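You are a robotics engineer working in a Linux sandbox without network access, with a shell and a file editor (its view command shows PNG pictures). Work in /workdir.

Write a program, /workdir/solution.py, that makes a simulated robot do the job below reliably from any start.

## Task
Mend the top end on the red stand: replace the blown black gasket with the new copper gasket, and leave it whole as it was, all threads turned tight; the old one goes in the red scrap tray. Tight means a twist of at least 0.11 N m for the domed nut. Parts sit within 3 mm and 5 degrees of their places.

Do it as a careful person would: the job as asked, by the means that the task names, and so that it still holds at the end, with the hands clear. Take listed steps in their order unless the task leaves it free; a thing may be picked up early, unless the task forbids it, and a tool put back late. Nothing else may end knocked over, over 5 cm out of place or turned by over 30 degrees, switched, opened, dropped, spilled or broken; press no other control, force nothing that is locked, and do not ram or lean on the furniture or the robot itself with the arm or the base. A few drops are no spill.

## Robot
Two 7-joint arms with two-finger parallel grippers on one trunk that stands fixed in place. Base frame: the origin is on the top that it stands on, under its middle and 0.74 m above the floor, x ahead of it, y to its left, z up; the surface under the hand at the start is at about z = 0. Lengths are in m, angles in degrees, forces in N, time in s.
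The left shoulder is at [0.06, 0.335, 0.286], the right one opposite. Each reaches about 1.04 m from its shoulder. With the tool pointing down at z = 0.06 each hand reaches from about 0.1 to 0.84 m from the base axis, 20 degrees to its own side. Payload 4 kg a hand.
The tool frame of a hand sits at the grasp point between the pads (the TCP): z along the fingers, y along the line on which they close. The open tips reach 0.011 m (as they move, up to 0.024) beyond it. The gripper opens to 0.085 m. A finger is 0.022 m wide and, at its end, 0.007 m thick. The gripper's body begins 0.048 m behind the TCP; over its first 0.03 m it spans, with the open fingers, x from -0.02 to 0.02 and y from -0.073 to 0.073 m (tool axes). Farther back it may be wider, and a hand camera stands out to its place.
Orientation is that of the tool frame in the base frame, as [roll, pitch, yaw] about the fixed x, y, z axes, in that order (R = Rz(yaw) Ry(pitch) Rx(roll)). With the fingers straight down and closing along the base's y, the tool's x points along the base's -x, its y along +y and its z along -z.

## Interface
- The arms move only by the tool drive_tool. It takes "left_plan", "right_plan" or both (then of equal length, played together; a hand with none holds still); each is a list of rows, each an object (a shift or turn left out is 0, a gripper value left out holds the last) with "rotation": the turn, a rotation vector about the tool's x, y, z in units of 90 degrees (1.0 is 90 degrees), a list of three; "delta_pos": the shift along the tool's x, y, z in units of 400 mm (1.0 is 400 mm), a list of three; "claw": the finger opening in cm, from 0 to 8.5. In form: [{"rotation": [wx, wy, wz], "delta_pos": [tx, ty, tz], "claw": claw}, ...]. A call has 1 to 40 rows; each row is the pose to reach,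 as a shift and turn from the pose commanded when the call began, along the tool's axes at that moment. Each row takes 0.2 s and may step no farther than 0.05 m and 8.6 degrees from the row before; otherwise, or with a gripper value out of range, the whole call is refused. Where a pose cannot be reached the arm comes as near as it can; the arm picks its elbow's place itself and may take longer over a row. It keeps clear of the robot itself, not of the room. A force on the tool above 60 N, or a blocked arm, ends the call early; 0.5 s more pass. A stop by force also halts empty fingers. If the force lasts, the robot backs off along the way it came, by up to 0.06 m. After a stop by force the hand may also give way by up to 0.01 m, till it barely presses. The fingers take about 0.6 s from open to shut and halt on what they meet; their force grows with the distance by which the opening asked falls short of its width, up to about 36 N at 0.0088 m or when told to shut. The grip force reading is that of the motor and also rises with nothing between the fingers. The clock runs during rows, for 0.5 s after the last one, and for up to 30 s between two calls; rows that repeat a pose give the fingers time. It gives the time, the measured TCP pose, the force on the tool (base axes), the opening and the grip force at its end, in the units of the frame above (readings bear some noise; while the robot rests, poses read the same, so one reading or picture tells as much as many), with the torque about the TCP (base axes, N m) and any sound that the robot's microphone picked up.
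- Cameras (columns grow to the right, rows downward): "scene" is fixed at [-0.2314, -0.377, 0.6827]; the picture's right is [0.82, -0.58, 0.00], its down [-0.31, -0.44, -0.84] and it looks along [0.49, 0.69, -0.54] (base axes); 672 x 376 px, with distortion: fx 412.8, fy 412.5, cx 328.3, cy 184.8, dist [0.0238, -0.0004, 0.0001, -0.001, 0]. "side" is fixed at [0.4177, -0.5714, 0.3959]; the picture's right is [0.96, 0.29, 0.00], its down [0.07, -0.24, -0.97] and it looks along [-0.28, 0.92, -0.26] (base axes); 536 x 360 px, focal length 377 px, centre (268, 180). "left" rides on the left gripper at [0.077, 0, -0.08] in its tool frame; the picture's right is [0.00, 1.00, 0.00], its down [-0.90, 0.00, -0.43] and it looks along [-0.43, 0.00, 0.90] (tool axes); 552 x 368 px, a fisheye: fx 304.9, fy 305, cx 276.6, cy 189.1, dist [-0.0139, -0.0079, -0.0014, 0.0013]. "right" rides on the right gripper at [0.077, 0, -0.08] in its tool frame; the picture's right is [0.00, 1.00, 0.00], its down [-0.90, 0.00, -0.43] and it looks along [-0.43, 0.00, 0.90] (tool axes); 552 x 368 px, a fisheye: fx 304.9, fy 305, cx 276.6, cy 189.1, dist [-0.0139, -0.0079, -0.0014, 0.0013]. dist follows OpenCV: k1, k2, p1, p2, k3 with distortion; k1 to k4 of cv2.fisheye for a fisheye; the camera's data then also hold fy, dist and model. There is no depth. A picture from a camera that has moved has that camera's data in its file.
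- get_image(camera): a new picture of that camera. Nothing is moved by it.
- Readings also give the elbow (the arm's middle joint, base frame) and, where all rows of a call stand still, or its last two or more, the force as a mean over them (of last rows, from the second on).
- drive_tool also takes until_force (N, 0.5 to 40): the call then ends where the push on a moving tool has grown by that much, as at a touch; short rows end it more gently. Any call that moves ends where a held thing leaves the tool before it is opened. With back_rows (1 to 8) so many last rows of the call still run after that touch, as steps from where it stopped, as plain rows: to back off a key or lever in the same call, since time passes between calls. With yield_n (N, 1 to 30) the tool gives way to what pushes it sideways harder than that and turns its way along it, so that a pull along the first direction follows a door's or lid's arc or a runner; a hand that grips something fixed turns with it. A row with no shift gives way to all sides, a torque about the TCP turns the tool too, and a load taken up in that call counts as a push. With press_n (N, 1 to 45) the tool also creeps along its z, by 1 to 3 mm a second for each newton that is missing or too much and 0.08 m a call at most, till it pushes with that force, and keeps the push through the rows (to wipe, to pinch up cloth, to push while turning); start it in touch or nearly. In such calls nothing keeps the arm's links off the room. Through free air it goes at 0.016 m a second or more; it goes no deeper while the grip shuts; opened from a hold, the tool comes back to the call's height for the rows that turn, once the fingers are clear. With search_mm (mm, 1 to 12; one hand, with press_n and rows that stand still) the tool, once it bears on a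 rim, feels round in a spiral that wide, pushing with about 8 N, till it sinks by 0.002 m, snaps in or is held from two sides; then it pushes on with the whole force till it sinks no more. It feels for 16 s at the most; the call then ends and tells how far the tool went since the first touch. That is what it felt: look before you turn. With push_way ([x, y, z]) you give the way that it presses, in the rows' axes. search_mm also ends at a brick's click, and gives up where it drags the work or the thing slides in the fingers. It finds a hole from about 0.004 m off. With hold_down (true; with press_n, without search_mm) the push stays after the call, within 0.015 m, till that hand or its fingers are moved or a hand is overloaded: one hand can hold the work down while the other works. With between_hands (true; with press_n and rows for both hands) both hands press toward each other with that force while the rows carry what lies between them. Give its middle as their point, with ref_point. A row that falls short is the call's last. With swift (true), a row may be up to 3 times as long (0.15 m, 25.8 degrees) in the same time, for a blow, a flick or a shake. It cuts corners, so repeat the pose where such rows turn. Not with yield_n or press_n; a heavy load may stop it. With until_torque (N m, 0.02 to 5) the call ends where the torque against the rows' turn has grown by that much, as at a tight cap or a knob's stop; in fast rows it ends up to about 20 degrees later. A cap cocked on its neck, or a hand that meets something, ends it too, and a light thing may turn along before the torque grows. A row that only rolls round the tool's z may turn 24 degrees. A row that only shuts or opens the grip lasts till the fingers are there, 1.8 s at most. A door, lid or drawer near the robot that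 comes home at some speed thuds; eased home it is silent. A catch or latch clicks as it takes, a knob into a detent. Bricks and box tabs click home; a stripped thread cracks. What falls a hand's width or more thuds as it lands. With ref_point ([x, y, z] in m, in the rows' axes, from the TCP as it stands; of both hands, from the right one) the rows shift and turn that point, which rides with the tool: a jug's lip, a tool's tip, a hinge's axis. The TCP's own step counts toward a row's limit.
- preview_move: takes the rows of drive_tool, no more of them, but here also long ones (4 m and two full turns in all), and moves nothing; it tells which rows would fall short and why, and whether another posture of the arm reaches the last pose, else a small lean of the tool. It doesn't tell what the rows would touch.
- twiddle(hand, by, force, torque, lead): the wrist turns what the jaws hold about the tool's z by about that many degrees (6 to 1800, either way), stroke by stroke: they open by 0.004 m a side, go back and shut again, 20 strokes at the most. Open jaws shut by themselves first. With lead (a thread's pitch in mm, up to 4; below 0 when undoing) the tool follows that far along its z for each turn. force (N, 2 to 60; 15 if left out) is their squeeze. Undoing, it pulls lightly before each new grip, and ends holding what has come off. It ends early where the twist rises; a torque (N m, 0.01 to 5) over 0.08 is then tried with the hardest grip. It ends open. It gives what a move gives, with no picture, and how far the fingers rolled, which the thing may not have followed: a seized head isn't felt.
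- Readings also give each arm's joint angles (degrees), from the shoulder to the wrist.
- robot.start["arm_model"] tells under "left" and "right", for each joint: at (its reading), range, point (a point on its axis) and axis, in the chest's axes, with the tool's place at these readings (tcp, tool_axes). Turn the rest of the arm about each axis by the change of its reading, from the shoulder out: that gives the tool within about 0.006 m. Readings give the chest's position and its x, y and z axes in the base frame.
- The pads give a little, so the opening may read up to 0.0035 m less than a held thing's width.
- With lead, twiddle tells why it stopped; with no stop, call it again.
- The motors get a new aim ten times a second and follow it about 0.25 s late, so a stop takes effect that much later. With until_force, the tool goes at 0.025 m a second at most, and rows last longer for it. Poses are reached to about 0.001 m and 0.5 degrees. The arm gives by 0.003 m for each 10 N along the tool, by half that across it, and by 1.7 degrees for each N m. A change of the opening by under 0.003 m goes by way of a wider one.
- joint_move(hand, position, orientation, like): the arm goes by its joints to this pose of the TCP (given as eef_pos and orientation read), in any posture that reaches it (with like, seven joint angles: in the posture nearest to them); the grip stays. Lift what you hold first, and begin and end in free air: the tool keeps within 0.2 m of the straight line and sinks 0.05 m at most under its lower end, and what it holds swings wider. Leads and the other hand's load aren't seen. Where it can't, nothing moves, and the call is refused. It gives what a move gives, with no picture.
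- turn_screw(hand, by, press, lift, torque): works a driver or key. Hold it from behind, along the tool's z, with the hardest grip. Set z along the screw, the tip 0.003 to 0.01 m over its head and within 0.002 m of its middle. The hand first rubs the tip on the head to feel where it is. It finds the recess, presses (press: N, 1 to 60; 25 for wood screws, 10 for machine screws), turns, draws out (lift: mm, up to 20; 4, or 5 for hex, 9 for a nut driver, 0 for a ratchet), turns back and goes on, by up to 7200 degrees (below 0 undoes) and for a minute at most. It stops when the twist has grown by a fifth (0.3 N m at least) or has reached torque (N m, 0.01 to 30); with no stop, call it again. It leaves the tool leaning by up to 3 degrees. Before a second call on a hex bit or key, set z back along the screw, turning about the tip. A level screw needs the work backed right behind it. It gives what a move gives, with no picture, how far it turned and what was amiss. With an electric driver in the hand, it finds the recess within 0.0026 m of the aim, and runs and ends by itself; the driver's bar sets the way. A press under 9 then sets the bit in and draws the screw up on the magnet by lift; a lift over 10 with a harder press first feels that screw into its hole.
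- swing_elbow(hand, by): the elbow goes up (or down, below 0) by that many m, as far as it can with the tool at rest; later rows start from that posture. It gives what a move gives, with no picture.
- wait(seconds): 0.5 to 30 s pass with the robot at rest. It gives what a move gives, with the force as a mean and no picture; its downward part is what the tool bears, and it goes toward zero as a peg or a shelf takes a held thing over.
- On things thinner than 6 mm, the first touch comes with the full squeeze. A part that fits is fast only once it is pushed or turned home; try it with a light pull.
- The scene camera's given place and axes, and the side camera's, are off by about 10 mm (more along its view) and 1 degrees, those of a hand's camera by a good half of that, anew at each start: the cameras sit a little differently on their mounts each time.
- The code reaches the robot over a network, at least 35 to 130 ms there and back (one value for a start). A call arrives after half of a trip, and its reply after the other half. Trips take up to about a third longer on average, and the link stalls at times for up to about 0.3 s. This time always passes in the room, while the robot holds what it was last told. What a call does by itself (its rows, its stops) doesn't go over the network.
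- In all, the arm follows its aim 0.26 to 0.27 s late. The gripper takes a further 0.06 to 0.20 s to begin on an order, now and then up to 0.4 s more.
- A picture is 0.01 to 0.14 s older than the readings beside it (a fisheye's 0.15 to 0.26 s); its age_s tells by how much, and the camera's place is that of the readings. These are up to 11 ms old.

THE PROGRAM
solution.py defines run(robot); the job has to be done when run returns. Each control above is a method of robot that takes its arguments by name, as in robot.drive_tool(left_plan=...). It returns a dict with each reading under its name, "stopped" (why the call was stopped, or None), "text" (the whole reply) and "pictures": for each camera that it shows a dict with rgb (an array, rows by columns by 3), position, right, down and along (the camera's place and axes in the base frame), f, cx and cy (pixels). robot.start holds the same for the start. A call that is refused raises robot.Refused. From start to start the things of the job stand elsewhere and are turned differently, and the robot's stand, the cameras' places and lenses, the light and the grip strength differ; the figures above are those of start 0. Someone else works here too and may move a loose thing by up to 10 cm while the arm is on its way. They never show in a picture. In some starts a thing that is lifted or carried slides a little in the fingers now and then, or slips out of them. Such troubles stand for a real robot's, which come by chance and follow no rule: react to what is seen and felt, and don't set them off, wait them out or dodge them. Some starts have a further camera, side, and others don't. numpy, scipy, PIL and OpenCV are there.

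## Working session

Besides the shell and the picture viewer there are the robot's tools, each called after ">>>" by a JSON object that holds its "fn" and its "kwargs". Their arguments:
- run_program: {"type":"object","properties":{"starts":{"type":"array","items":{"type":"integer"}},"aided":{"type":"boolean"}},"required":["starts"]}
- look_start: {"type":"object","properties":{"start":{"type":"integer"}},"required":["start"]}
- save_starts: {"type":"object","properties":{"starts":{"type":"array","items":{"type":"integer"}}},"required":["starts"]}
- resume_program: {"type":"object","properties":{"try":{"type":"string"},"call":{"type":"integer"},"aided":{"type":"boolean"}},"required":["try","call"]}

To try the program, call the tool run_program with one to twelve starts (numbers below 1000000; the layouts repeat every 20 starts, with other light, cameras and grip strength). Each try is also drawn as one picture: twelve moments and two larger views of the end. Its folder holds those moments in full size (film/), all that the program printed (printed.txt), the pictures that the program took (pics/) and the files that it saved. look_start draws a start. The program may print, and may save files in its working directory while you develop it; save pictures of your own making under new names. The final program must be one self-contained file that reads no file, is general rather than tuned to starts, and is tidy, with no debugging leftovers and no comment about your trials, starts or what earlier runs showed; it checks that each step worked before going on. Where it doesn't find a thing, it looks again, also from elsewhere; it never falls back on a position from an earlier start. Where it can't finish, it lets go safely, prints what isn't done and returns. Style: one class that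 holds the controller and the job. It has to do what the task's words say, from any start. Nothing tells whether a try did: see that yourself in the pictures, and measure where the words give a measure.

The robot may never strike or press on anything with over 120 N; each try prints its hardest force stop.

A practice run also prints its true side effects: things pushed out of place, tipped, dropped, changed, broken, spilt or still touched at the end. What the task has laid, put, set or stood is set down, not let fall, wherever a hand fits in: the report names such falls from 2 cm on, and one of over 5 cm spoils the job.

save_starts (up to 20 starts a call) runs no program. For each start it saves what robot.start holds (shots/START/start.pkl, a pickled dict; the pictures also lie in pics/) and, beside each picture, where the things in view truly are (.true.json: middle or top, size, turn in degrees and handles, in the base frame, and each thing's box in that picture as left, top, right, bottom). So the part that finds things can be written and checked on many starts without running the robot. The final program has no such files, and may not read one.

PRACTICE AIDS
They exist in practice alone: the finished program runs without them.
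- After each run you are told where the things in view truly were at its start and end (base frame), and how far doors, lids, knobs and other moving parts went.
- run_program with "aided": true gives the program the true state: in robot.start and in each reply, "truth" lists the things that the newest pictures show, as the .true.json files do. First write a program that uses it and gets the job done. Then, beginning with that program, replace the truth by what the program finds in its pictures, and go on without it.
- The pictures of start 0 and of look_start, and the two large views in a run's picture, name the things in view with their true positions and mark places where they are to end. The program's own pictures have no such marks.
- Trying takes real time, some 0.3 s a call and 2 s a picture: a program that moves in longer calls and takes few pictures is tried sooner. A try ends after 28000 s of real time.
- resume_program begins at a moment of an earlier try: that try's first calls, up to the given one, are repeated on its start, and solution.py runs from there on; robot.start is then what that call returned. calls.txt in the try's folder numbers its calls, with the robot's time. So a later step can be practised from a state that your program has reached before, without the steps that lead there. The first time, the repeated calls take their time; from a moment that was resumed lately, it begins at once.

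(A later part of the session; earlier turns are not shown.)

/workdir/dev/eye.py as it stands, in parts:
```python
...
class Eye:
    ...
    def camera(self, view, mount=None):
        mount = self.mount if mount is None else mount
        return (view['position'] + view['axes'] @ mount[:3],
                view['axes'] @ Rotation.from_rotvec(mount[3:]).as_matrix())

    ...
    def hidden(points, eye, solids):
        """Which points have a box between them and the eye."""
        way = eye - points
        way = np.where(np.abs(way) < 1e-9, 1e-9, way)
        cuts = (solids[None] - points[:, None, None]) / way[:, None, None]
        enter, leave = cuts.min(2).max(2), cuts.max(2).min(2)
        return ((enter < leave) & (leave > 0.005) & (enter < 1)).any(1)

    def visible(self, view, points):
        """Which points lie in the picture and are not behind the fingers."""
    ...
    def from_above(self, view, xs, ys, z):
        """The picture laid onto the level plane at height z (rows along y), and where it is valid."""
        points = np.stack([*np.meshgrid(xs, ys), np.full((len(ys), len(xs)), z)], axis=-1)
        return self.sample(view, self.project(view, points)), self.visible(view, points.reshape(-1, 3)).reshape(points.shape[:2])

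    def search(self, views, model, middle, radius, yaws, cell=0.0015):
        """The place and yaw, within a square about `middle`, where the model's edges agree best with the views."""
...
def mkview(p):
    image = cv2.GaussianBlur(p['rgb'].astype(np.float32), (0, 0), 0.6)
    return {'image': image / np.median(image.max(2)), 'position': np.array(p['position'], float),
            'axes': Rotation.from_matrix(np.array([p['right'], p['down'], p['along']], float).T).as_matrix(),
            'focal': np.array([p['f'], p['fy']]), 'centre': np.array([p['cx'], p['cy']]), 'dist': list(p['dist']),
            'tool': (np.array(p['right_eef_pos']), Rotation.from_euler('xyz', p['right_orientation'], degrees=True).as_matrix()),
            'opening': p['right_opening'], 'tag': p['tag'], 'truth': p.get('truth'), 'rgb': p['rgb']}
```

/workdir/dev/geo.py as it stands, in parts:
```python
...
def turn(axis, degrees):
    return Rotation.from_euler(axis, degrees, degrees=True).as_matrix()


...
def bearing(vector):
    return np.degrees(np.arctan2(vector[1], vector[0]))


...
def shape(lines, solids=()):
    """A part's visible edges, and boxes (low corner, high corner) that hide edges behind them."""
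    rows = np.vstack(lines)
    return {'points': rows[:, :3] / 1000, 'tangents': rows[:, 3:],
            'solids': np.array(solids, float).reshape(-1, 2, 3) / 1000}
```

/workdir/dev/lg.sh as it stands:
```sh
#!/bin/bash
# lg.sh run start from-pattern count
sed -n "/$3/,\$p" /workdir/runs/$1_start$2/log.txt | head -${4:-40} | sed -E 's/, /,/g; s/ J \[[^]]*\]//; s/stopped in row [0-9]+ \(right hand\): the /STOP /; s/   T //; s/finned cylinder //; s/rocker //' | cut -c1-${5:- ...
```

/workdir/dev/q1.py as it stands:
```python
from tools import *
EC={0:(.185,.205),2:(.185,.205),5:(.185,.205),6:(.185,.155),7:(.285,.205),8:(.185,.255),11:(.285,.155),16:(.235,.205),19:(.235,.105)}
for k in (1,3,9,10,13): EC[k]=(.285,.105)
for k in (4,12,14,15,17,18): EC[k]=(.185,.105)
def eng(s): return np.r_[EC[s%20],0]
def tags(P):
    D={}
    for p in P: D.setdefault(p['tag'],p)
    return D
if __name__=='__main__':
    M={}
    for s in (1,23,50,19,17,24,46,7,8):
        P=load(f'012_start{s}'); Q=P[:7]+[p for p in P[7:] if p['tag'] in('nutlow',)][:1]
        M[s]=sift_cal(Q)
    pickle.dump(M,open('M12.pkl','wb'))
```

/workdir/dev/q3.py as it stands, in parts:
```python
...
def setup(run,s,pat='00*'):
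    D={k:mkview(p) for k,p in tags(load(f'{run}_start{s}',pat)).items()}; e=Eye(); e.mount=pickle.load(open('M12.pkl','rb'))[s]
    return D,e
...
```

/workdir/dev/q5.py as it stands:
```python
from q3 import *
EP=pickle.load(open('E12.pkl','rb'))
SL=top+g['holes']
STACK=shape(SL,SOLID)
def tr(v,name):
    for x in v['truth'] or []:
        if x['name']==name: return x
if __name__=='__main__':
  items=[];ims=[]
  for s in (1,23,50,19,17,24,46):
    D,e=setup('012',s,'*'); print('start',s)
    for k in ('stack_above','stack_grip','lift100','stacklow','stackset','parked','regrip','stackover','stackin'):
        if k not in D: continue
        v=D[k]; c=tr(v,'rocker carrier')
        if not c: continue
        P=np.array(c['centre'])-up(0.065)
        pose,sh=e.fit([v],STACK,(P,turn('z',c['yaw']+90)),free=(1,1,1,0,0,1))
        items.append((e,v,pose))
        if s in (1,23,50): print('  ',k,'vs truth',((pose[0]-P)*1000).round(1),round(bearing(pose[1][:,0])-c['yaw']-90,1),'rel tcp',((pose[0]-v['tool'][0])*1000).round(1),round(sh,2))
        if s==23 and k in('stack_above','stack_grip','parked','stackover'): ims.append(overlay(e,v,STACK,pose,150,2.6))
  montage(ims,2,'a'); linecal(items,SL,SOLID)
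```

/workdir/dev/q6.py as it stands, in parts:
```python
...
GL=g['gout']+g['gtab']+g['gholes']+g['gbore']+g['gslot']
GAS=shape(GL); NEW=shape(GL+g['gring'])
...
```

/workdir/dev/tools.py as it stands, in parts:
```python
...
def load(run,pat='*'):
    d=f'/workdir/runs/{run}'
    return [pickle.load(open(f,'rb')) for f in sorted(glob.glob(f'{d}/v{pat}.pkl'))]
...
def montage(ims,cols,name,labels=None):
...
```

```bash
cd /workdir; for s in 1 23 50; do echo "-- $s"; dev/lg.sh 012 $s "^new over" 14 150 | grep -v "^carrier\|^cam\|^head"; done; grep -n -B8 -A6 "left the" runs/012_start50/log.txt | sed -E 's/, /,/g; s/ J \[[^]]*\]//' | cut -c1-200; cat runs/012_start23/printed.txt | tail -5
```

```text
-- 1
new over t 505.0 p [0.2845,0.0346,0.2107] e [-0.5,-1.0,-0.7] [0.0,-0.1,0.1] h 90 F [-0.8,-0.3,0.1] M [-0.04,0.02,0.03] op 0.0214 g 41.5 
new copper gasket [0.284,0.094,0.194] -90.0 0 [0.193,0.195]
new in t 508.4 p [0.2852,0.0351,0.1882] e [0.2,-0.5,-0.2] [0.0,-0.1,0.1] h 90 F [0.1,-0.4,0.1] M [-0.04,-0.02,-0.04] op 0.0214 g 40.5 
new copper gasket [0.285,0.094,0.171] -90.0 0 [0.17,0.172]
new mid t 510.6 p [0.2848,0.0352,0.1523] e [-0.2,-0.4,-1.1] [0.0,-0.1,0.1] h 90 F [-0.1,0.1,0.2] M [-0.01,-0.03,-0.01] op 0.0214 g 40.8 
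new copper gasket [0.284,0.095,0.135] -90.0 0 [0.134,0.136]
new down t 513.3 p [0.285,0.0348,0.1137] e [0.0,-0.8,0.2] [0.0,-0.1,0.1] h 90 F [-0.1,-1.3,0.6] M [0.02,0.03,0.04] op 0.0214 g 40.3 STOP force on the 
new copper gasket [0.284,0.094,0.097] -90.0 0 [0.096,0.098]
new copper gasket [0.285,0.094,0.097] -90.0 0 [0.096,0.098]
new copper gasket [0.285,0.094,0.097] -90.0 0 [0.096,0.098]
=== STACK BACK
-- 23
new over t 492.1 p [0.2842,0.0356,0.2116] e [-0.8,-0.0,0.2] [-0.0,0.1,0.1] h 90 F [-0.2,0.0,0.0] M [0.02,-0.02,0.01] op 0.0216 g 30.9 
new copper gasket [0.285,0.095,0.195] -91.0 0 [0.194,0.196]
new in t 495.5 p [0.2844,0.0353,0.1881] e [-0.6,-0.3,-0.3] [-0.0,0.2,0.1] h 90 F [0.4,0.4,-0.2] M [-0.03,-0.02,0.0] op 0.0216 g 31.0 
new copper gasket [0.285,0.095,0.171] -91.0 0 [0.17,0.173]
new mid t 496.8 p [0.2845,0.0355,0.1796] e [-0.5,-0.1,-0.2] [-0.0,0.1,0.1] h 90 F [0.6,-0.4,-0.7] M [-0.02,-0.02,0.0] op 0.0216 g 31.1 STOP force on t
new copper gasket [0.285,0.095,0.163] -91.0 0 [0.162,0.164]
new down t 499.2 p [0.2845,0.0355,0.1452] e [-0.5,-0.1,0.0] [-0.0,0.2,0.3] h 90 F [-1.5,-0.8,0.0] M [0.01,0.04,0.06] op 0.0216 g 30.7 STOP force on th
new copper gasket [0.285,0.095,0.128] -91.0 0 [0.127,0.13]
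new copper gasket [0.285,0.094,0.097] -90.0 0 [0.096,0.098]
new copper gasket [0.285,0.094,0.097] -90.0 0 [0.096,0.098]
=== STACK BACK
-- 50
new over t 494.6 p [0.2845,0.0356,0.2108] e [-0.5,-0.0,-0.6] [0.2,0.1,-0.3] h 90 F [-0.3,0.2,-0.1] M [-0.02,-0.01,0.01] op 0.0218 g 44.0 
new copper gasket [0.285,0.094,0.194] -91.0 0 [0.193,0.195]
new in t 497.9 p [0.2847,0.0354,0.1885] e [-0.3,-0.2,0.1] [0.2,0.1,-0.3] h 90 F [0.5,0.2,-0.7] M [0.0,0.01,0.04] op 0.0218 g 44.4 
new copper gasket [0.285,0.094,0.172] -91.0 0 [0.171,0.173]
new mid t 500.1 p [0.2843,0.0351,0.1536] e [-0.7,-0.5,0.2] [0.1,0.0,0.2] h 90 F [0.4,0.5,0.0] M [0.01,0.03,0.01] op 0.0218 g 43.9 
new copper gasket [0.284,0.094,0.137] -90.0 0 [0.136,0.138]
new down t 502.9 p [0.2846,0.0357,0.1138] e [-0.4,0.1,-0.1] [0.2,0.0,0.2] h 90 F [-0.3,0.4,-0.5] M [-0.02,-0.03,0.01] op 0.0218 g 43.7 STOP force on t
new copper gasket [0.284,0.095,0.097] -90.0 0 [0.096,0.098]
new copper gasket [0.284,0.095,0.097] -90.0 0 [0.096,0.098]
new copper gasket [0.284,0.095,0.097] -90.0 0 [0.096,0.098]
=== STACK BACK
171-stopped in row 2 (right hand): the torque grew by the amount asked; the commanded pose is now the measured one
172-w t 634.4 p [0.309,0.0757,0.2093] e [0.0,-0.3,1.1] [-0.1,0.0,0.0] h 82 F [1.2,0.3,4.6] M [0.01,-0.05,-0.03] op 0.0123 g 44.0 
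173-   T domed nut [0.421,0.065,0.009] 164.0 0 [0.0,0.018]
174-   T domed nut [0.421,0.145,0.009] -163.0 0 [0.0,0.018]
175-   T domed nut [0.285,0.251,0.009] -90.0 0 [0.0,0.018]
176-   T domed nut [0.309,0.076,0.182] -88.0 0 [0.173,0.191]
177-  probe 79 79.5 -0.01 5.7 0.0123 
178-  probe 76 76.5 -0.01 13.8 0.0002 
179:  probe 73 73.3 0.0 1.1 0.0002 stopped in row 3 (right hand): the held thing left the tool; the commanded pose is now the measured one
180-  probe 70 70.9 0.0 0.0 0.0002 
181-  probe 67 67.8 -0.02 -0.7 0.0002 
182-  probe 64 64.6 0.04 -0.6 0.0002 
183-   T domed nut [0.421,0.065,0.009] 164.0 0 [0.0,0.018]
184-   T domed nut [0.421,0.145,0.009] -163.0 0 [0.0,0.018]
185-   T domed nut [0.285,0.251,0.009] -90.0 0 [0.0,0.018]
```

```bash
cd /workdir; cat runs/007_start19/log.txt | sed -E 's/, /,/g; s/ J \[[^]]*\]//' | cut -c1-170 | tail -22
```

```text
   T domed nut [0.211,0.075,0.217] 150.0 1 [0.208,0.226]
   T domed nut [0.19,0.255,0.009] -30.0 0 [0.0,0.018]
low t 408.1 p [0.2956,0.2545,0.0394] e [0.6,-0.5,-0.6] [-0.1,0.0,0.3] h 30 F [-0.3,-0.4,0.4] M [-0.01,0.01,0.02] op 0.0141 g 21.7 
set t 409.8 p [0.2949,0.2553,0.027] e [-0.1,0.3,-0.1] [-0.1,-0.1,0.3] h 30 F [0.6,-1.0,-0.4] M [0.01,-0.01,-0.01] op 0.0141 g 21.5 stopped in row 5 (right hand): the forc
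   T domed nut [0.223,0.255,0.009] -30.0 0 [0.0,0.018]
   T domed nut [0.259,0.255,0.009] -30.0 0 [0.0,0.018]
   T domed nut [0.295,0.255,0.009] -30.0 0 [0.0,0.018]
   T domed nut [0.19,0.255,0.009] -30.0 0 [0.0,0.018]
carrier t 418.7 p [0.2353,0.1043,0.1996] e [0.3,-0.7,0.1] [-0.1,-0.1,0.1] h 0 F [-1.0,1.2,-0.2] M [-0.02,0.08,0.01] op 0.0161 g 22.0 
carrier up t 422.3 p [0.2354,0.1053,0.265] e [0.4,0.3,0.0] [0.0,-0.1,0.1] h 0 F [0.5,0.8,0.5] M [0.01,0.01,-0.01] op 0.0 g 16.2 
w t 423.4 p [0.2353,0.1052,0.2647] e [0.3,0.2,-0.3] [-0.1,-0.1,0.1] h 0 F [-0.5,-0.5,0.2] M [-0.03,0.01,0.02] op 0.0 g 16.4 
   T camshaft [0.235,0.115,0.151] -90.0 1 [0.131,0.172]
   T rocker carrier [0.235,0.105,0.162] -89.0 0 [0.138,0.187]
   T rocker carrier [0.235,0.105,0.162] -89.0 0 [0.138,0.187]
set t 429.2 p [0.2772,0.1182,0.1973] e [0.9,0.5,0.5] [0.0,-0.1,0.1] h 0 F [0.3,0.3,-0.2] M [0.01,0.01,0.02] op 0.0 g 16.2 stopped in row 22 (right hand): the force on the
   T rocker carrier [0.236,0.105,0.162] -89.0 0 [0.138,0.187]
view t 434.2 p [0.2004,0.1053,0.2109] e [0.6,0.3,1.2] [-0.4,-0.0,-0.1] h 0 F [0.0,0.5,-0.4] M [-0.04,0.01,0.01] op 0.0852 g 0.0 
view t 437.1 p [0.2244,0.1045,0.201] e [1.9,-0.5,0.6] [-0.0,0.0,0.0] h 0 F [0.4,0.4,-0.8] M [0.02,-0.02,0.01] op 0.0852 g 0.1 
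view t 439.5 p [0.2779,0.1052,0.2264] e [0.6,0.2,0.0] [-0.1,-0.3,0.1] h 0 F [-0.1,0.8,-0.3] M [0.0,-0.02,0.0] op 0.0852 g 0.1 
view t 442.4 p [0.2659,0.0753,0.2286] e [1.0,0.2,2.2] [0.1,0.1,0.3] h -45 F [-0.1,0.1,-0.4] M [0.01,0.03,-0.04] op 0.0852 g 0.0 
view t 445.6 p [0.2365,0.1176,0.2006] e [1.5,0.1,0.2] [0.0,-0.2,0.1] h -90 F [-1.6,-0.5,0.2] M [-0.01,0.01,-0.01] op 0.0852 g 0.0 
view t 448.3 p [0.2339,0.0472,0.2297] e [-1.1,-0.4,1.6] [-0.1,0.0,-0.0] h -90 F [-0.1,-0.3,0.7] M [-0.01,0.0,-0.02] op 0.0852 g 0.1 
```

```bash
cd /workdir; for s in 23 1; do echo "-- $s"; grep -E "^(on |  probe|w |tw|slow)" runs/012_start$s/log.txt | sed -E 's/, /,/g; s/ J \[[^]]*\]//; s/ e \[[^]]*\] \[[^]]*\]//; s/stopped in row ([0-9]+).*/STOP \1/' | awk '/^on/{l=$0;next} /^w /{print l; printf "\n"} /probe/{printf "%s:%s/%s ",$2,$4,$6*1000;next} {print}' | cut -c1-600; done; ls runs/012_start23 | grep -v pkl; cat runs/012_start23/printed.txt | head
```

```text
-- 23
on 2340 t 629.8 p [0.309,0.0757,0.2062] h 81 F [0.5,0.5,0.2] M [-0.04,-0.15,-0.1] op 0.014 g 30.9 STOP 2

w t 630.9 p [0.3091,0.0757,0.2062] h 81 F [0.1,-0.2,0.5] M [0.0,-0.11,0.0] op 0.014 g 30.5 
78:0.09/14 75:0.17/14 72:0.12/14 69:0.12/14.1 66:0.19/14.1 63:0.2/14.1 on 2160 t 734.4 p [0.2603,0.1352,0.204] h -65 F [-0.7,0.0,-0.3] M [-0.03,-0.03,-0.09] op 0.0141 g 30.9 STOP 8

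w t 735.5 p [0.2603,0.1352,0.204] h -65 F [-0.5,-1.4,-0.4] M [-0.01,0.01,-0.05] op 0.0141 g 30.8 
-8:0.1/14.1 -11:0.02/14.1 -14:0.07/14.1 -17:0.12/14.1 40:0.11/14.1 37:0.18/14.1 34:0.19/14.5 31:0.2/14.5 28:0.17/14.5 25:0.21/14.5 22:0.25/14.5 19:0.22/14.7 16:0.28/15.2 13:0.26/15.2 10:0.18/15.6 7:0.18/15.6 4:0.12/16 1:0.18/16 -2:0.1/16 -5:0.07/16 -8:0.11/16 -11:0.05/16 -14:0.04/16 -17:0.03/15.8 on 2340 t 881.0 p [0.3091,0.1337,0.2048] h 76 F [-0.5,-0.9,1.1] M [-0.07,-0.18,-0.07] op 0.0141 g 31.1 STOP 2

w t 882.0 p [0.3091,0.1337,0.2048] h 76 F [-0.9,-1.0,0.1] M [-0.02,-0.1,-0.05] op 0.0141 g 30.5 
tw t 893.1 p [0.3092,0.1336,0.2047] h 71 F [0.1,0.0,0.1] M [0.03,-0.02,0.03] op 0.0218 g 0.1 the twist at the wrist rose to the torque asked for
on 2340 t 994.2 p [0.2612,0.0762,0.2053] h 94 F [-0.8,-0.5,1.8] M [0.02,-0.1,-0.13] op 0.0141 g 31.1 STOP 2

w t 995.3 p [0.2613,0.0762,0.2053] h 94 F [-0.6,-1.5,-1.3] M [0.03,-0.1,-0.03] op 0.0141 g 30.6 
slow t 996.4 p [0.2613,0.0764,0.2053] h 92 F [0.1,-1.0,-0.4] M [-0.08,-0.07,-0.11] op 0.0141 g 30.6 STOP 3
slow t 997.4 p [0.2613,0.0765,0.2053] h 91 F [-0.4,-0.4,0.1] M [0.02,-0.01,-0.12] op 0.0141 g 30.9 STOP 3
-- 1
on 2340 t 646.3 p [0.309,0.0756,0.201] h 80 F [-0.4,-0.1,-0.1] M [-0.05,-0.11,-0.11] op 0.014 g 40.4 STOP 2

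w t 647.3 p [0.309,0.0755,0.201] h 80 F [-0.6,0.5,-0.7] M [-0.05,-0.11,-0.06] op 0.014 g 41.0 
77:0.11/14 74:0.18/14 71:0.11/14 68:0.09/14 65:0.26/14 62:0.26/14.4 on 2160 t 753.0 p [0.2607,0.1343,0.1996] h -64 F [1.7,-0.3,0.8] M [-0.11,-0.04,-0.08] op 0.0138 g 40.7 STOP 8

w t 754.1 p [0.2607,0.1343,0.1996] h -64 F [-0.6,-1.2,1.2] M [-0.04,-0.07,-0.06] op 0.0138 g 41.4 
-7:0.07/13.8 -10:0.06/13.8 -13:0.08/13.8 -16:0.05/13.8 -19:0.1/13.8 38:0.1/13.8 35:0.1/13.8 32:0.21/13.8 29:0.29/13.8 26:0.21/14.5 23:0.24/14.5 20:0.22/14.5 17:0.26/14.5 14:0.35/14.5 11:0.26/14.8 8:0.25/15.2 5:0.22/15.2 2:0.28/15.5 -1:0.28/15.5 -4:0.2/16.2 -7:0.22/16.2 -10:0.15/16.2 -13:0.06/16.2 -16:0.12/16.2 on 2340 t 897.5 p [0.3104,0.1356,0.215] h 75 F [0.8,-1.8,10.9] M [-0.07,0.1,0.05] op 0.0 g 30.9 STOP 2

w t 898.5 p [0.3106,0.1356,0.2149] h 75 F [-0.5,-2.3,11.1] M [-0.09,0.0,-0.01] op 0.0 g 30.7 
tw t 900.4 p [0.3103,0.1343,0.2152] h 75 F [0.0,0.3,0.7] M [-0.01,0.0,0.01] op 0.0 g 30.9 the grip shut on nothing
on 2340 t 1006.2 p [0.2599,0.0771,0.2149] h 93 F [-2.8,-2.5,12.4] M [-0.05,0.05,-0.01] op 0.0002 g 31.6 STOP 2

w t 1007.2 p [0.26,0.0771,0.2149] h 93 F [-3.3,-1.5,12.8] M [-0.06,0.05,0.02] op 0.0002 g 31.5 
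slow t 1011.6 p [0.2627,0.0784,0.2149] h 55 F [1.1,1.7,11.6] M [-0.04,-0.01,0.07] op 0.0002 g 32.0 
slow t 1016.0 p [0.2637,0.0772,0.215] h 17 F [3.2,-1.4,11.6] M [-0.08,-0.05,0.04] op 0.0002 g 32.7 
calls.txt
film
film.png
log.txt
pics
printed.txt
solution.py
```

```bash
cd /workdir/dev; cat > q11.py <<'E'
from q6 import *
np.set_printoptions(suppress=True)
STUDBOX=[((x-4.5,y-4.5,3),(x+4.5,y+4.5,89)) for x,y in STUD]
GAS2=shape(GL,STUDBOX)
NUT=shape([arc(0,0,6.8,13),arc(0,0,7.6,1)])
for s in (1,23,50,17,24,46,19):
    D,e=setup('012',s,'*'); E=EP[s]; out=[]
    def rel(v,p): return ((p[0]-v['tool'][0])*1000).round(1)[:2].tolist(),round(bearing(p[1][:,0])-bearing(v['tool'][1][:,0])+90,2)
    if 'old_open' in D:
        for m in (GAS2,):
            p,sh=e.fit([D['old_open']],m,(E[0]+up(0.096),E[1]),(0.002,0.001,0.0005)); out+=['open-eng',((p[0]-E[0])*1000).round(1)[:2],round(bearing(p[1][:,0])-bearing(E[1][:,0]),2),round(sh,2)]
            p,sh=e.fit([D['old_grip']],m,(E[0]+up(0.096),E[1]),(0.002,0.001,0.0005)); out+=['grip',*rel(D['old_grip'],p)]
        p,sh=e.fit([D['old_up']],GAS,(p[0]+D['old_up']['tool'][0]-D['old_grip']['tool'][0],p[1]),free=(1,1,1,1,1,1)); out+=['up',*rel(D['old_up'],p),round(sh,2)]
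    print(s,*out); out=[]
    for k in('stack_open','lift100','stackover'):
        if k in D:
            v=D[k]; z=tr(v,'rocker carrier'); z=z['centre'][2]-0.065 if z else 0.097
            p,sh=e.fit([v],STACK,(E[0]+up(z),E[1]),(0.002,0.001,0.0005),(1,1,1,1,1,1)); out+=[k,((p[0]-E[0]-up(z))*1000).round(1),Rotation.from_matrix(p[1]@E[1].T).as_rotvec(degrees=True).round(1),round(sh,2)]
    print('   ',*out)
E
python3 q11.py; cat > q12.py <<'E'
from q6 import *
np.set_printoptions(suppress=True)
for name,NUT in (('both',shape([arc(0,0,6.8,13),arc(0,0,7.6,1)])),('three',shape([arc(0,0,6.6,12),arc(0,0,7.4,1),arc(0,0,7.4,9)])),('dome',shape([arc(0,0,6.8,12)]))):
  R=[];F=[];H=[]
  for s in (1,23,50,17,24,46):
    D,e=setup('012',s,'*old_above*')
    P=[mkview(p) for p in load(f'012_start{s}','*nutset*')]
    for v in P:
        c=v['tool'][0]*[1,1,0]; p,sc=e.search([v],NUT,c,0.012,[0],0.0007); A=turn('z',bearing(v['tool'][1][:,0]))
        p2,sh=e.fit([v],NUT,p,(0.0008,0.0005),(1,1))
        R.append([*((p[0]-c)@A*1000)[:2],sc,*((p2[0]-c)@A*1000)[:2],sh])
    v=P[0]; c=v['tool'][0]*[1,1,0]; A=turn('z',bearing(v['tool'][1][:,0]))
    F+=[e.search([v],NUT,c+A@[x,y,0],0.04,[0],0.0007)[1] for x,y in((0.06,0),(0,0.06),(0,-0.06),(0.06,0.08),(0.06,-0.08))]
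    if 'old_above' in D:
        v=D['old_above']
        for q in P:
            c=q['tool'][0]*[1,1,0]
            if e.visible(v,c[None]+[[.01,.01,0],[-.01,-.01,0]]).all(): p,sc=e.search([v],NUT,c,0.012,[0],0.0007); H.append([np.linalg.norm(p[0]-c)*1000,sc])
  R=np.array(R); print(name,R.mean(0).round(2),R.std(0).round(2),R[:,2].min().round(2),'false',np.sort(F)[-4:].round(2),'high',np.array(H).round(2).T)
E
python3 q12.py
```

```text
1 open-eng [-0.6  0.7] 0.05 0.92 grip [-1.0, 70.9] 0.17 up [-0.7, 70.9] -0.0 0.93
    stack_open [-0.7  0.8  1.2] [ 0.2  1.3 -0.7] 0.71 lift100 [0.  0.3 1.3] [-0.2  0.3 -0.1] 0.7 stackover [-0.8  1.2  1.1] [ 0.   0.6 -0.1] 0.7
23 open-eng [-0.6  0.7] -0.13 0.94 grip [0.9, 69.1] 0.31 up [0.7, 69.1] 0.26 0.92
    stack_open [-0.8  0.6  0.7] [ 0.   0.6 -0.1] 0.78 lift100 [-0.   0.9  1.3] [-0.   0.3 -0.4] 0.85 stackover [-0.   0.9  1.3] [-0.1 -0.  -0.3] 0.81
50 open-eng [0.5 0. ] -0.09 0.89 grip [0.8, 70.1] -0.29 up [0.7, 70.1] -0.33 0.94
    stack_open [-0.3  0.4 -0. ] [ 0.3  1.3 -0.4] 0.64 lift100 [-0.3 -0.2  0.1] [-0.1  1.2 -0.8] 0.72 stackover [0.5 0.  0.3] [-0.4  0.8 -0.2] 0.68
17 open-eng [-1.  -0.4] -0.21 0.95 grip [-0.4, 70.6] -0.1 up [-0.4, 70.8] -0.02 0.94
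    stack_open [-0.1  0.1  1. ] [ 0.1  0.9 -0.3] 0.69 lift100 [-1.9 -0.8  0.3] [-0.1  0.3  0. ] 0.72
24 open-eng [0.  1.2] -1.08 0.46 grip [-0.9, 71.7] -1.07 up [-0.8, 72.6] -2.82 0.34
    stack_open [-0.   1.2  0.9] [ 0.3  0.6 -0.2] 0.8 lift100 [ 0.4 -0.3  1.2] [ 0.1 -0.3 -0.2] 0.79
46 open-eng [0.  0.7] -0.12 0.91 grip [-1.0, 70.2] -0.5 up [-0.8, 69.9] -0.41 0.94
    stack_open [0.2 0.3 1. ] [-0.4  0.3 -0. ] 0.62 lift100 [0.1 0.2 1.5] [-0.5  0.2  0.2] 0.68
19 open-eng [-0.3 -0.4] -0.01 0.9 grip [-0.5, 68.9] 0.24 up [0.1, 68.5] -0.41 0.89
    stack_open [ 0.1 -0.6  0.6] [-0.4 -0.6  0.1] 0.71 lift100 [0.5 1.4 0.7] [ 0.  -0.4  0.1] 0.83
both [-1.14 -0.29  0.38 -1.09 -0.15  0.65] [2.54 1.19 0.05 2.69 1.08 0.11] 0.26 false [0.28 0.29 0.29 0.33] high [[5.05 5.64 3.96 2.21 3.13 3.77 2.1  2.52 2.21 3.13 3.5  0.99 3.5  3.5 ]
 [0.35 0.35 0.34 0.35 0.41 0.37 0.35 0.28 0.27 0.41 0.38 0.33 0.38 0.36]]
three [-0.89 -0.27  0.43 -0.5  -0.09  0.63] [2.84 1.13 0.05 2.79 0.99 0.1 ] 0.24 false [0.29 0.31 0.32 0.33] high [[4.48 5.33 2.89 3.77 2.52 3.77 2.52 1.98 1.57 4.48 3.5  1.98 3.13 2.1 ]
 [0.36 0.32 0.38 0.35 0.4  0.35 0.37 0.28 0.28 0.39 0.39 0.35 0.38 0.37]]
dome [ 0.08 -0.27  0.55  0.44 -0.12  0.8 ] [2.84 1.14 0.07 2.67 1.05 0.1 ] 0.39 false [0.39 0.41 0.43 0.52] high [[2.97 2.52 7.   2.52 2.1  3.57 2.97 2.52 1.57 3.96 3.5  6.45 3.13 3.5 ]
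 [0.4  0.36 0.4  0.46 0.41 0.42 0.4  0.41 0.31 0.5  0.51 0.37 0.49 0.47]]
```

```bash
cd /workdir/dev; cat > q13.py <<'E'
from q6 import *
np.set_printoptions(suppress=True,linewidth=170)
D,e=setup('012',24,'*old_*'); E=EP[24]
def domes(e,v,c,radius,cell=0.0005):
    gr=np.arange(-radius,radius,cell); im,ok=e.from_above(v,c[0]+gr,c[1]+gr,0.016)
    w=im.min(2); blur=lambda a,s: cv2.GaussianBlur(a,(0,0),s/cell)
    sl=np.hypot(*np.gradient(blur(w,0.0005)))/cell*0.001
    k=np.hypot(*np.mgrid[-44:45,-44:45])*cell
    ring=((k>0.016)&(k<0.02)).astype(np.float32); disc=(k<0.008).astype(np.float32)
    f=lambda a,m: cv2.filter2D(a.astype(np.float32),-1,m/m.sum())
    busy=f(sl,disc); calm=f(sl*ok,ring)
    sc=(blur(w,0.002)-f(w,((k>0.005)&(k<0.008)).astype(np.float32)))/blur(w,0.006)*ndimage.binary_erosion(ok,iterations=12)
    pk=np.argwhere((sc==ndimage.maximum_filter(sc,25))&(sc>0.2))
    return [(np.array([c[0]+gr[j],c[1]+gr[i],0]),sc[i,j],busy[i,j]/blur(w,0.006)[i,j],calm[i,j]/blur(w,0.006)[i,j]) for i,j in pk]
if __name__=='__main__':
  montage([D['old_open']['rgb'],D['old_up']['rgb']],2,'a')
  T=[];F=[];R=[]
  for s in (1,23,50,17,24,46):
    D,e=setup('012',s,'*'); P=[mkview(p) for p in load(f'012_start{s}','*nutset*')]
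    N=[np.array(min([x['centre'] for x in v['truth'] if x['name']=='domed nut'],key=lambda c:np.hypot(*(np.array(c)-v['tool'][0])[:2])))*[1,1,0] for v in P]
    for v,n in zip(P,N):
        c=v['tool'][0]*[1,1,0]; d=max(domes(e,v,c,0.03),key=lambda d:d[1]*(np.linalg.norm(d[0]-c)<0.01)); R.append([*((d[0]-n)@turn('z',bearing(v['tool'][1][:,0]))*1000)[:2],*d[1:]])
    for k in('stack_above','cyl0','old_above','new_above2'):
        if k in D:
            for d in domes(e,D[k],eng(s),0.25):
                if e.hidden((d[0]-eng(s))[None],e.camera(D[k])[0]-eng(s),np.array([[[-.06,-.075,0],[.06,.075,.19]]]))[0]: continue
                dist=min(np.linalg.norm(d[0]-n) for n in N)
                (T if dist<0.008 else F).append([dist*1000,*d[1:]])
  R,T,F=map(np.array,(R,T,F)); print('close',R.mean(0).round(2),R.std(0).round(2),R.min(0).round(2),R.max(0).round(2))
  print('true',len(T),np.percentile(T,[0,10,50,90,100],axis=0).round(2)); print('false',len(F),np.percentile(F,[0,10,50,90,100],axis=0).round(2))
  for thr in (2,2.5,3,4): print(thr,((T[:,2]>thr*T[:,3])&(T[:,1]>0.3)).sum(),((F[:,2]>thr*F[:,3])&(F[:,1]>0.3)).sum())
E
python3 q13.py; ./lg.sh 012 24 "=== OLD" 12 160
```

```text
close [ 0.53 -0.72  0.97  0.24  0.01] [0.69 1.1  0.16 0.03 0.  ] [-0.75 -2.94  0.49  0.16  0.01] [2.71 1.2  1.21 0.28 0.02]
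true 14 [[0.5  0.69 0.16 0.01]
 [1.04 0.73 0.16 0.01]
 [1.58 0.84 0.18 0.01]
 [3.   0.98 0.21 0.03]
 [3.2  1.02 0.23 0.03]]
false 827 [[ 10.4    0.2    0.05   0.01]
 [ 70.56   0.21   0.07   0.03]
 [126.19   0.29   0.09   0.05]
 [222.78   0.51   0.18   0.1 ]
 [413.97   1.09   0.28   0.22]]
2 14 245
2.5 14 140
3 14 80
4 14 35
=== OLD GASKET
blown black gasket [0.185,0.092,0.161] -90.0 30 [0.129,0.193]
old at t 493.0 p [0.1853,0.0347,0.1108] e [0.3,-0.9,-2.6] [0.1,-0.1,0.2] h 90 F [0.1,1.0,0.3] M [-0.02,0.02,0.01] op 0.036 g 0.1 
old grip t 494.8 p [0.1854,0.0347,0.111] e [0.4,-0.9,-2.4] [0.1,-0.1,0.1] h 90 F [-0.6,0.3,-0.6] M [-0.04,0.01,-0.06] op 0.0164 g 15.8 
blown black gasket [0.185,0.092,0.161] -90.0 29 [0.129,0.192]
old up15 t 496.4 p [0.185,0.0343,0.1247] e [0.0,-1.3,-3.7] [0.1,-0.1,0.2] h 90 F [-0.1,-3.4,-1.5] M [0.06,-0.03,-0.05] op 0.0164 g 16.1 
blown black gasket [0.185,0.092,0.174] -90.0 29 [0.143,0.205]
old up t 500.9 p [0.1847,0.0354,0.2164] e [-0.3,-0.2,-2.0] [0.1,-0.1,0.2] h 90 F [0.3,0.4,-0.8] M [-0.06,-0.01,0.02] op 0.0164 g 16.2 
blown black gasket [0.184,0.093,0.265] -89.0 29 [0.234,0.296]
tray ok False (row 2: joint 4 at its end (1 is at the shoulder); short by 0.136 m and 0.0 degrees; no clear posture reaches the last p
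SHORT t 503.5 p [0.1743,-0.1378,0.1573] e [2.3,0.6,95.9] [-0.1,0.1,0.2] h 90 F [0.9,0.2,-0.5] M [0.03,0.01,-0.02] op 0.0164 g 16.0 
```

View /workdir/pics/a.png

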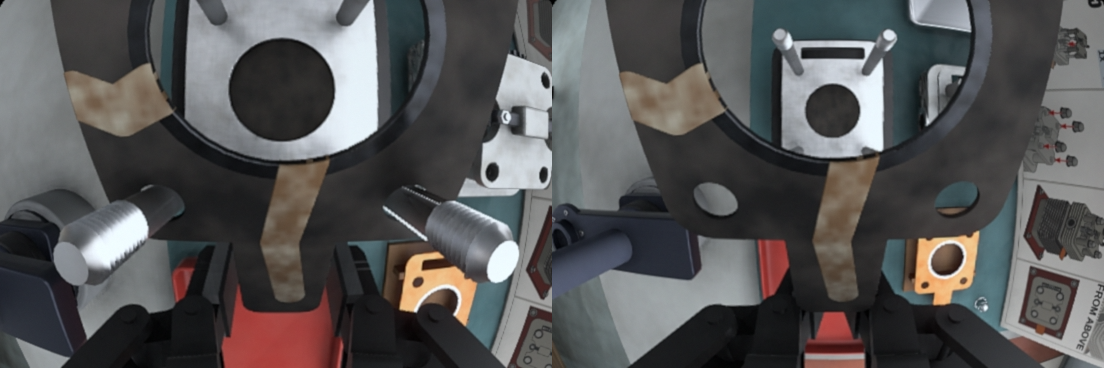

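```bash
cd /workdir/dev; ./lg.sh 012 24 "=== STACK" 48 150 | head -48 | grep -v "^cam\|^head" | cut -c1-150
```

```text
=== STACK
carrier [0.186,0.105,0.162] -90.0 0 [0.138,0.187]
touch fin t 445.3 p [0.1848,0.1078,0.1472] e [-0.2,0.8,0.5] [-0.0,0.0,0.2] h 90 F [0.4,-0.5,1.7] M [-0.01,0.05,-0.01] op 0.078 g 0.3 STOP force on the
grip t 448.4 p [0.1851,0.1071,0.1549] e [0.1,0.1,4.5] [0.4,0.0,0.2] h 90 F [-0.5,-0.4,8.5] M [-0.09,-0.24,0.18] op 0.0649 g 22.5 
carrier [0.186,0.105,0.162] -90.0 0 [0.137,0.186]
lift12 t 451.4 p [0.1854,0.1067,0.1608] e [0.4,-0.3,-1.6] [0.2,0.0,0.2] h 90 F [0.3,0.8,-10.0] M [0.0,-0.01,-0.01] op 0.0649 g 23.1 
carrier [0.186,0.105,0.167] -90.0 0 [0.143,0.192]
carrier [0.185,0.105,0.162] -91.0 1 [0.138,0.187]
touch fin t 456.9 p [0.1852,0.1076,0.1472] e [0.2,0.6,0.5] [0.0,0.2,-0.2] h 90 F [-0.5,-0.3,1.8] M [-0.02,-0.09,0.0] op 0.0778 g 0.3 STOP force on the
grip t 460.1 p [0.185,0.1081,0.1547] e [0.0,1.1,4.3] [0.1,0.0,0.1] h 90 F [-1.7,-0.1,7.4] M [-0.01,-0.44,-0.02] op 0.0652 g 22.5 
carrier [0.185,0.105,0.162] -90.0 0 [0.137,0.187]
lift12 t 463.1 p [0.1849,0.1076,0.1576] e [-0.1,0.6,-4.8] [0.0,0.1,-0.2] h 90 F [-0.1,3.6,-9.3] M [0.08,-0.02,-0.08] op 0.0652 g 22.3 
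carrier [0.185,0.105,0.164] -90.0 0 [0.14,0.189]
lift100 t 468.7 p [0.1854,0.1072,0.2546] e [0.4,0.2,-0.1] [-0.0,-0.0,0.0] h 90 F [-0.8,0.1,-10.1] M [-0.09,-0.01,-0.01] op 0.0652 g 22.6 
carrier [0.185,0.105,0.261] -90.0 1 [0.236,0.286]
stack low t 474.0 p [0.3204,0.1046,0.068] e [0.4,-0.4,0.3] [-0.0,-0.0,0.0] h 90 F [-0.1,-0.1,-10.1] M [0.0,0.0,-0.01] op 0.0652 g 22.4 
carrier [0.32,0.103,0.075] -90.0 1 [0.05,0.1]
stack set t 475.9 p [0.3205,0.1046,0.0582] e [0.5,-0.4,-2.9] [0.1,0.1,0.0] h 90 F [0.0,0.6,-9.8] M [0.03,0.01,0.04] op 0.0652 g 22.5 STOP force on the
carrier [0.321,0.103,0.065] -90.0 0 [0.04,0.09]
=== OLD GASKET
blown black gasket [0.185,0.092,0.161] -90.0 30 [0.129,0.193]
old at t 493.0 p [0.1853,0.0347,0.1108] e [0.3,-0.9,-2.6] [0.1,-0.1,0.2] h 90 F [0.1,1.0,0.3] M [-0.02,0.02,0.01] op 0.036 g 0.1 
old grip t 494.8 p [0.1854,0.0347,0.111] e [0.4,-0.9,-2.4] [0.1,-0.1,0.1] h 90 F [-0.6,0.3,-0.6] M [-0.04,0.01,-0.06] op 0.0164 g 15.8 
blown black gasket [0.185,0.092,0.161] -90.0 29 [0.129,0.192]
old up15 t 496.4 p [0.185,0.0343,0.1247] e [0.0,-1.3,-3.7] [0.1,-0.1,0.2] h 90 F [-0.1,-3.4,-1.5] M [0.06,-0.03,-0.05] op 0.0164 g 16.1 
blown black gasket [0.185,0.092,0.174] -90.0 29 [0.143,0.205]
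old up t 500.9 p [0.1847,0.0354,0.2164] e [-0.3,-0.2,-2.0] [0.1,-0.1,0.2] h 90 F [0.3,0.4,-0.8] M [-0.06,-0.01,0.02] op 0.0164 g 16.2 
blown black gasket [0.184,0.093,0.265] -89.0 29 [0.234,0.296]
tray ok False (row 2: joint 4 at its end (1 is at the shoulder); short by 0.136 m and 0.0 degrees; no clear posture reaches the last p
```

```bash
cd /workdir/dev; cat > v1.py <<'E'
from q1 import *
P=[p for p in load('012_start24') if p['tag'].startswith(('stack','lift','cyl','old_a','old_n'))]
for p in P:
    print(p['tag'],p['t'],[(x['centre'],x['tilt']) for x in p['truth'] if 'black g' in x['name']])
K=[p for p in P if p['tag'] in('lift100','stacklow','stackset','cyl0','cyl-90','old_above')]
montage([p['rgb'] for p in K],3,'a',[p['tag'] for p in K])
for s in (1,23,50,17,46,19):
    print(s,[(p['tag'],x['centre'][2],x['tilt']) for p in load(f'012_start{s}') if p['tag'] in('lift12','lift100','stackset','old_above') for x in p['truth'] if 'black g' in x['name']])
E
python3 v1.py
```

```text
stack_above 441.8 [([0.185, 0.095, 0.097], 0)]
stack_open 446.4 [([0.185, 0.095, 0.097], 0)]
stack_grip 448.4 [([0.185, 0.095, 0.097], 0)]
lift12 451.4 [([0.185, 0.095, 0.097], 0)]
stack_above 453.4 [([0.185, 0.094, 0.097], 0)]
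stack_open 458.1 [([0.185, 0.094, 0.097], 0)]
stack_grip 460.1 [([0.185, 0.094, 0.097], 0)]
lift12 463.1 [([0.185, 0.094, 0.099], 0)]
lift100 468.7 [([0.185, 0.094, 0.174], 12)]
stacklow 474.0 [([0.185, 0.092, 0.161], 30)]
stackset 478.7 [([0.185, 0.092, 0.161], 30)]
cyl0 482.5 [([0.185, 0.092, 0.161], 30)]
cyl-90 485.0 [([0.185, 0.092, 0.161], 30)]
old_above 489.1 [([0.185, 0.092, 0.161], 30)]
old_near 490.9 [([0.185, 0.092, 0.161], 30)]
1 [('lift12', 0.097, 0), ('lift100', 0.097, 0), ('stackset', 0.097, 0), ('old_above', 0.097, 0)]
23 [('lift12', 0.097, 0), ('lift100', 0.097, 0), ('stackset', 0.097, 0), ('old_above', 0.097, 0)]
50 [('lift12', 0.097, 0), ('lift100', 0.097, 0), ('stackset', 0.097, 0), ('old_above', 0.097, 0)]
17 [('lift12', 0.097, 0), ('lift100', 0.097, 0), ('stackset', 0.097, 0), ('old_above', 0.097, 0)]
46 [('lift12', 0.097, 0), ('lift100', 0.097, 0), ('stackset', 0.097, 0), ('old_above', 0.097, 0)]
19 [('lift12', 0.097, 0), ('lift100', 0.097, 0), ('stackset', 0.097, 0), ('old_above', 0.097, 0)]
```

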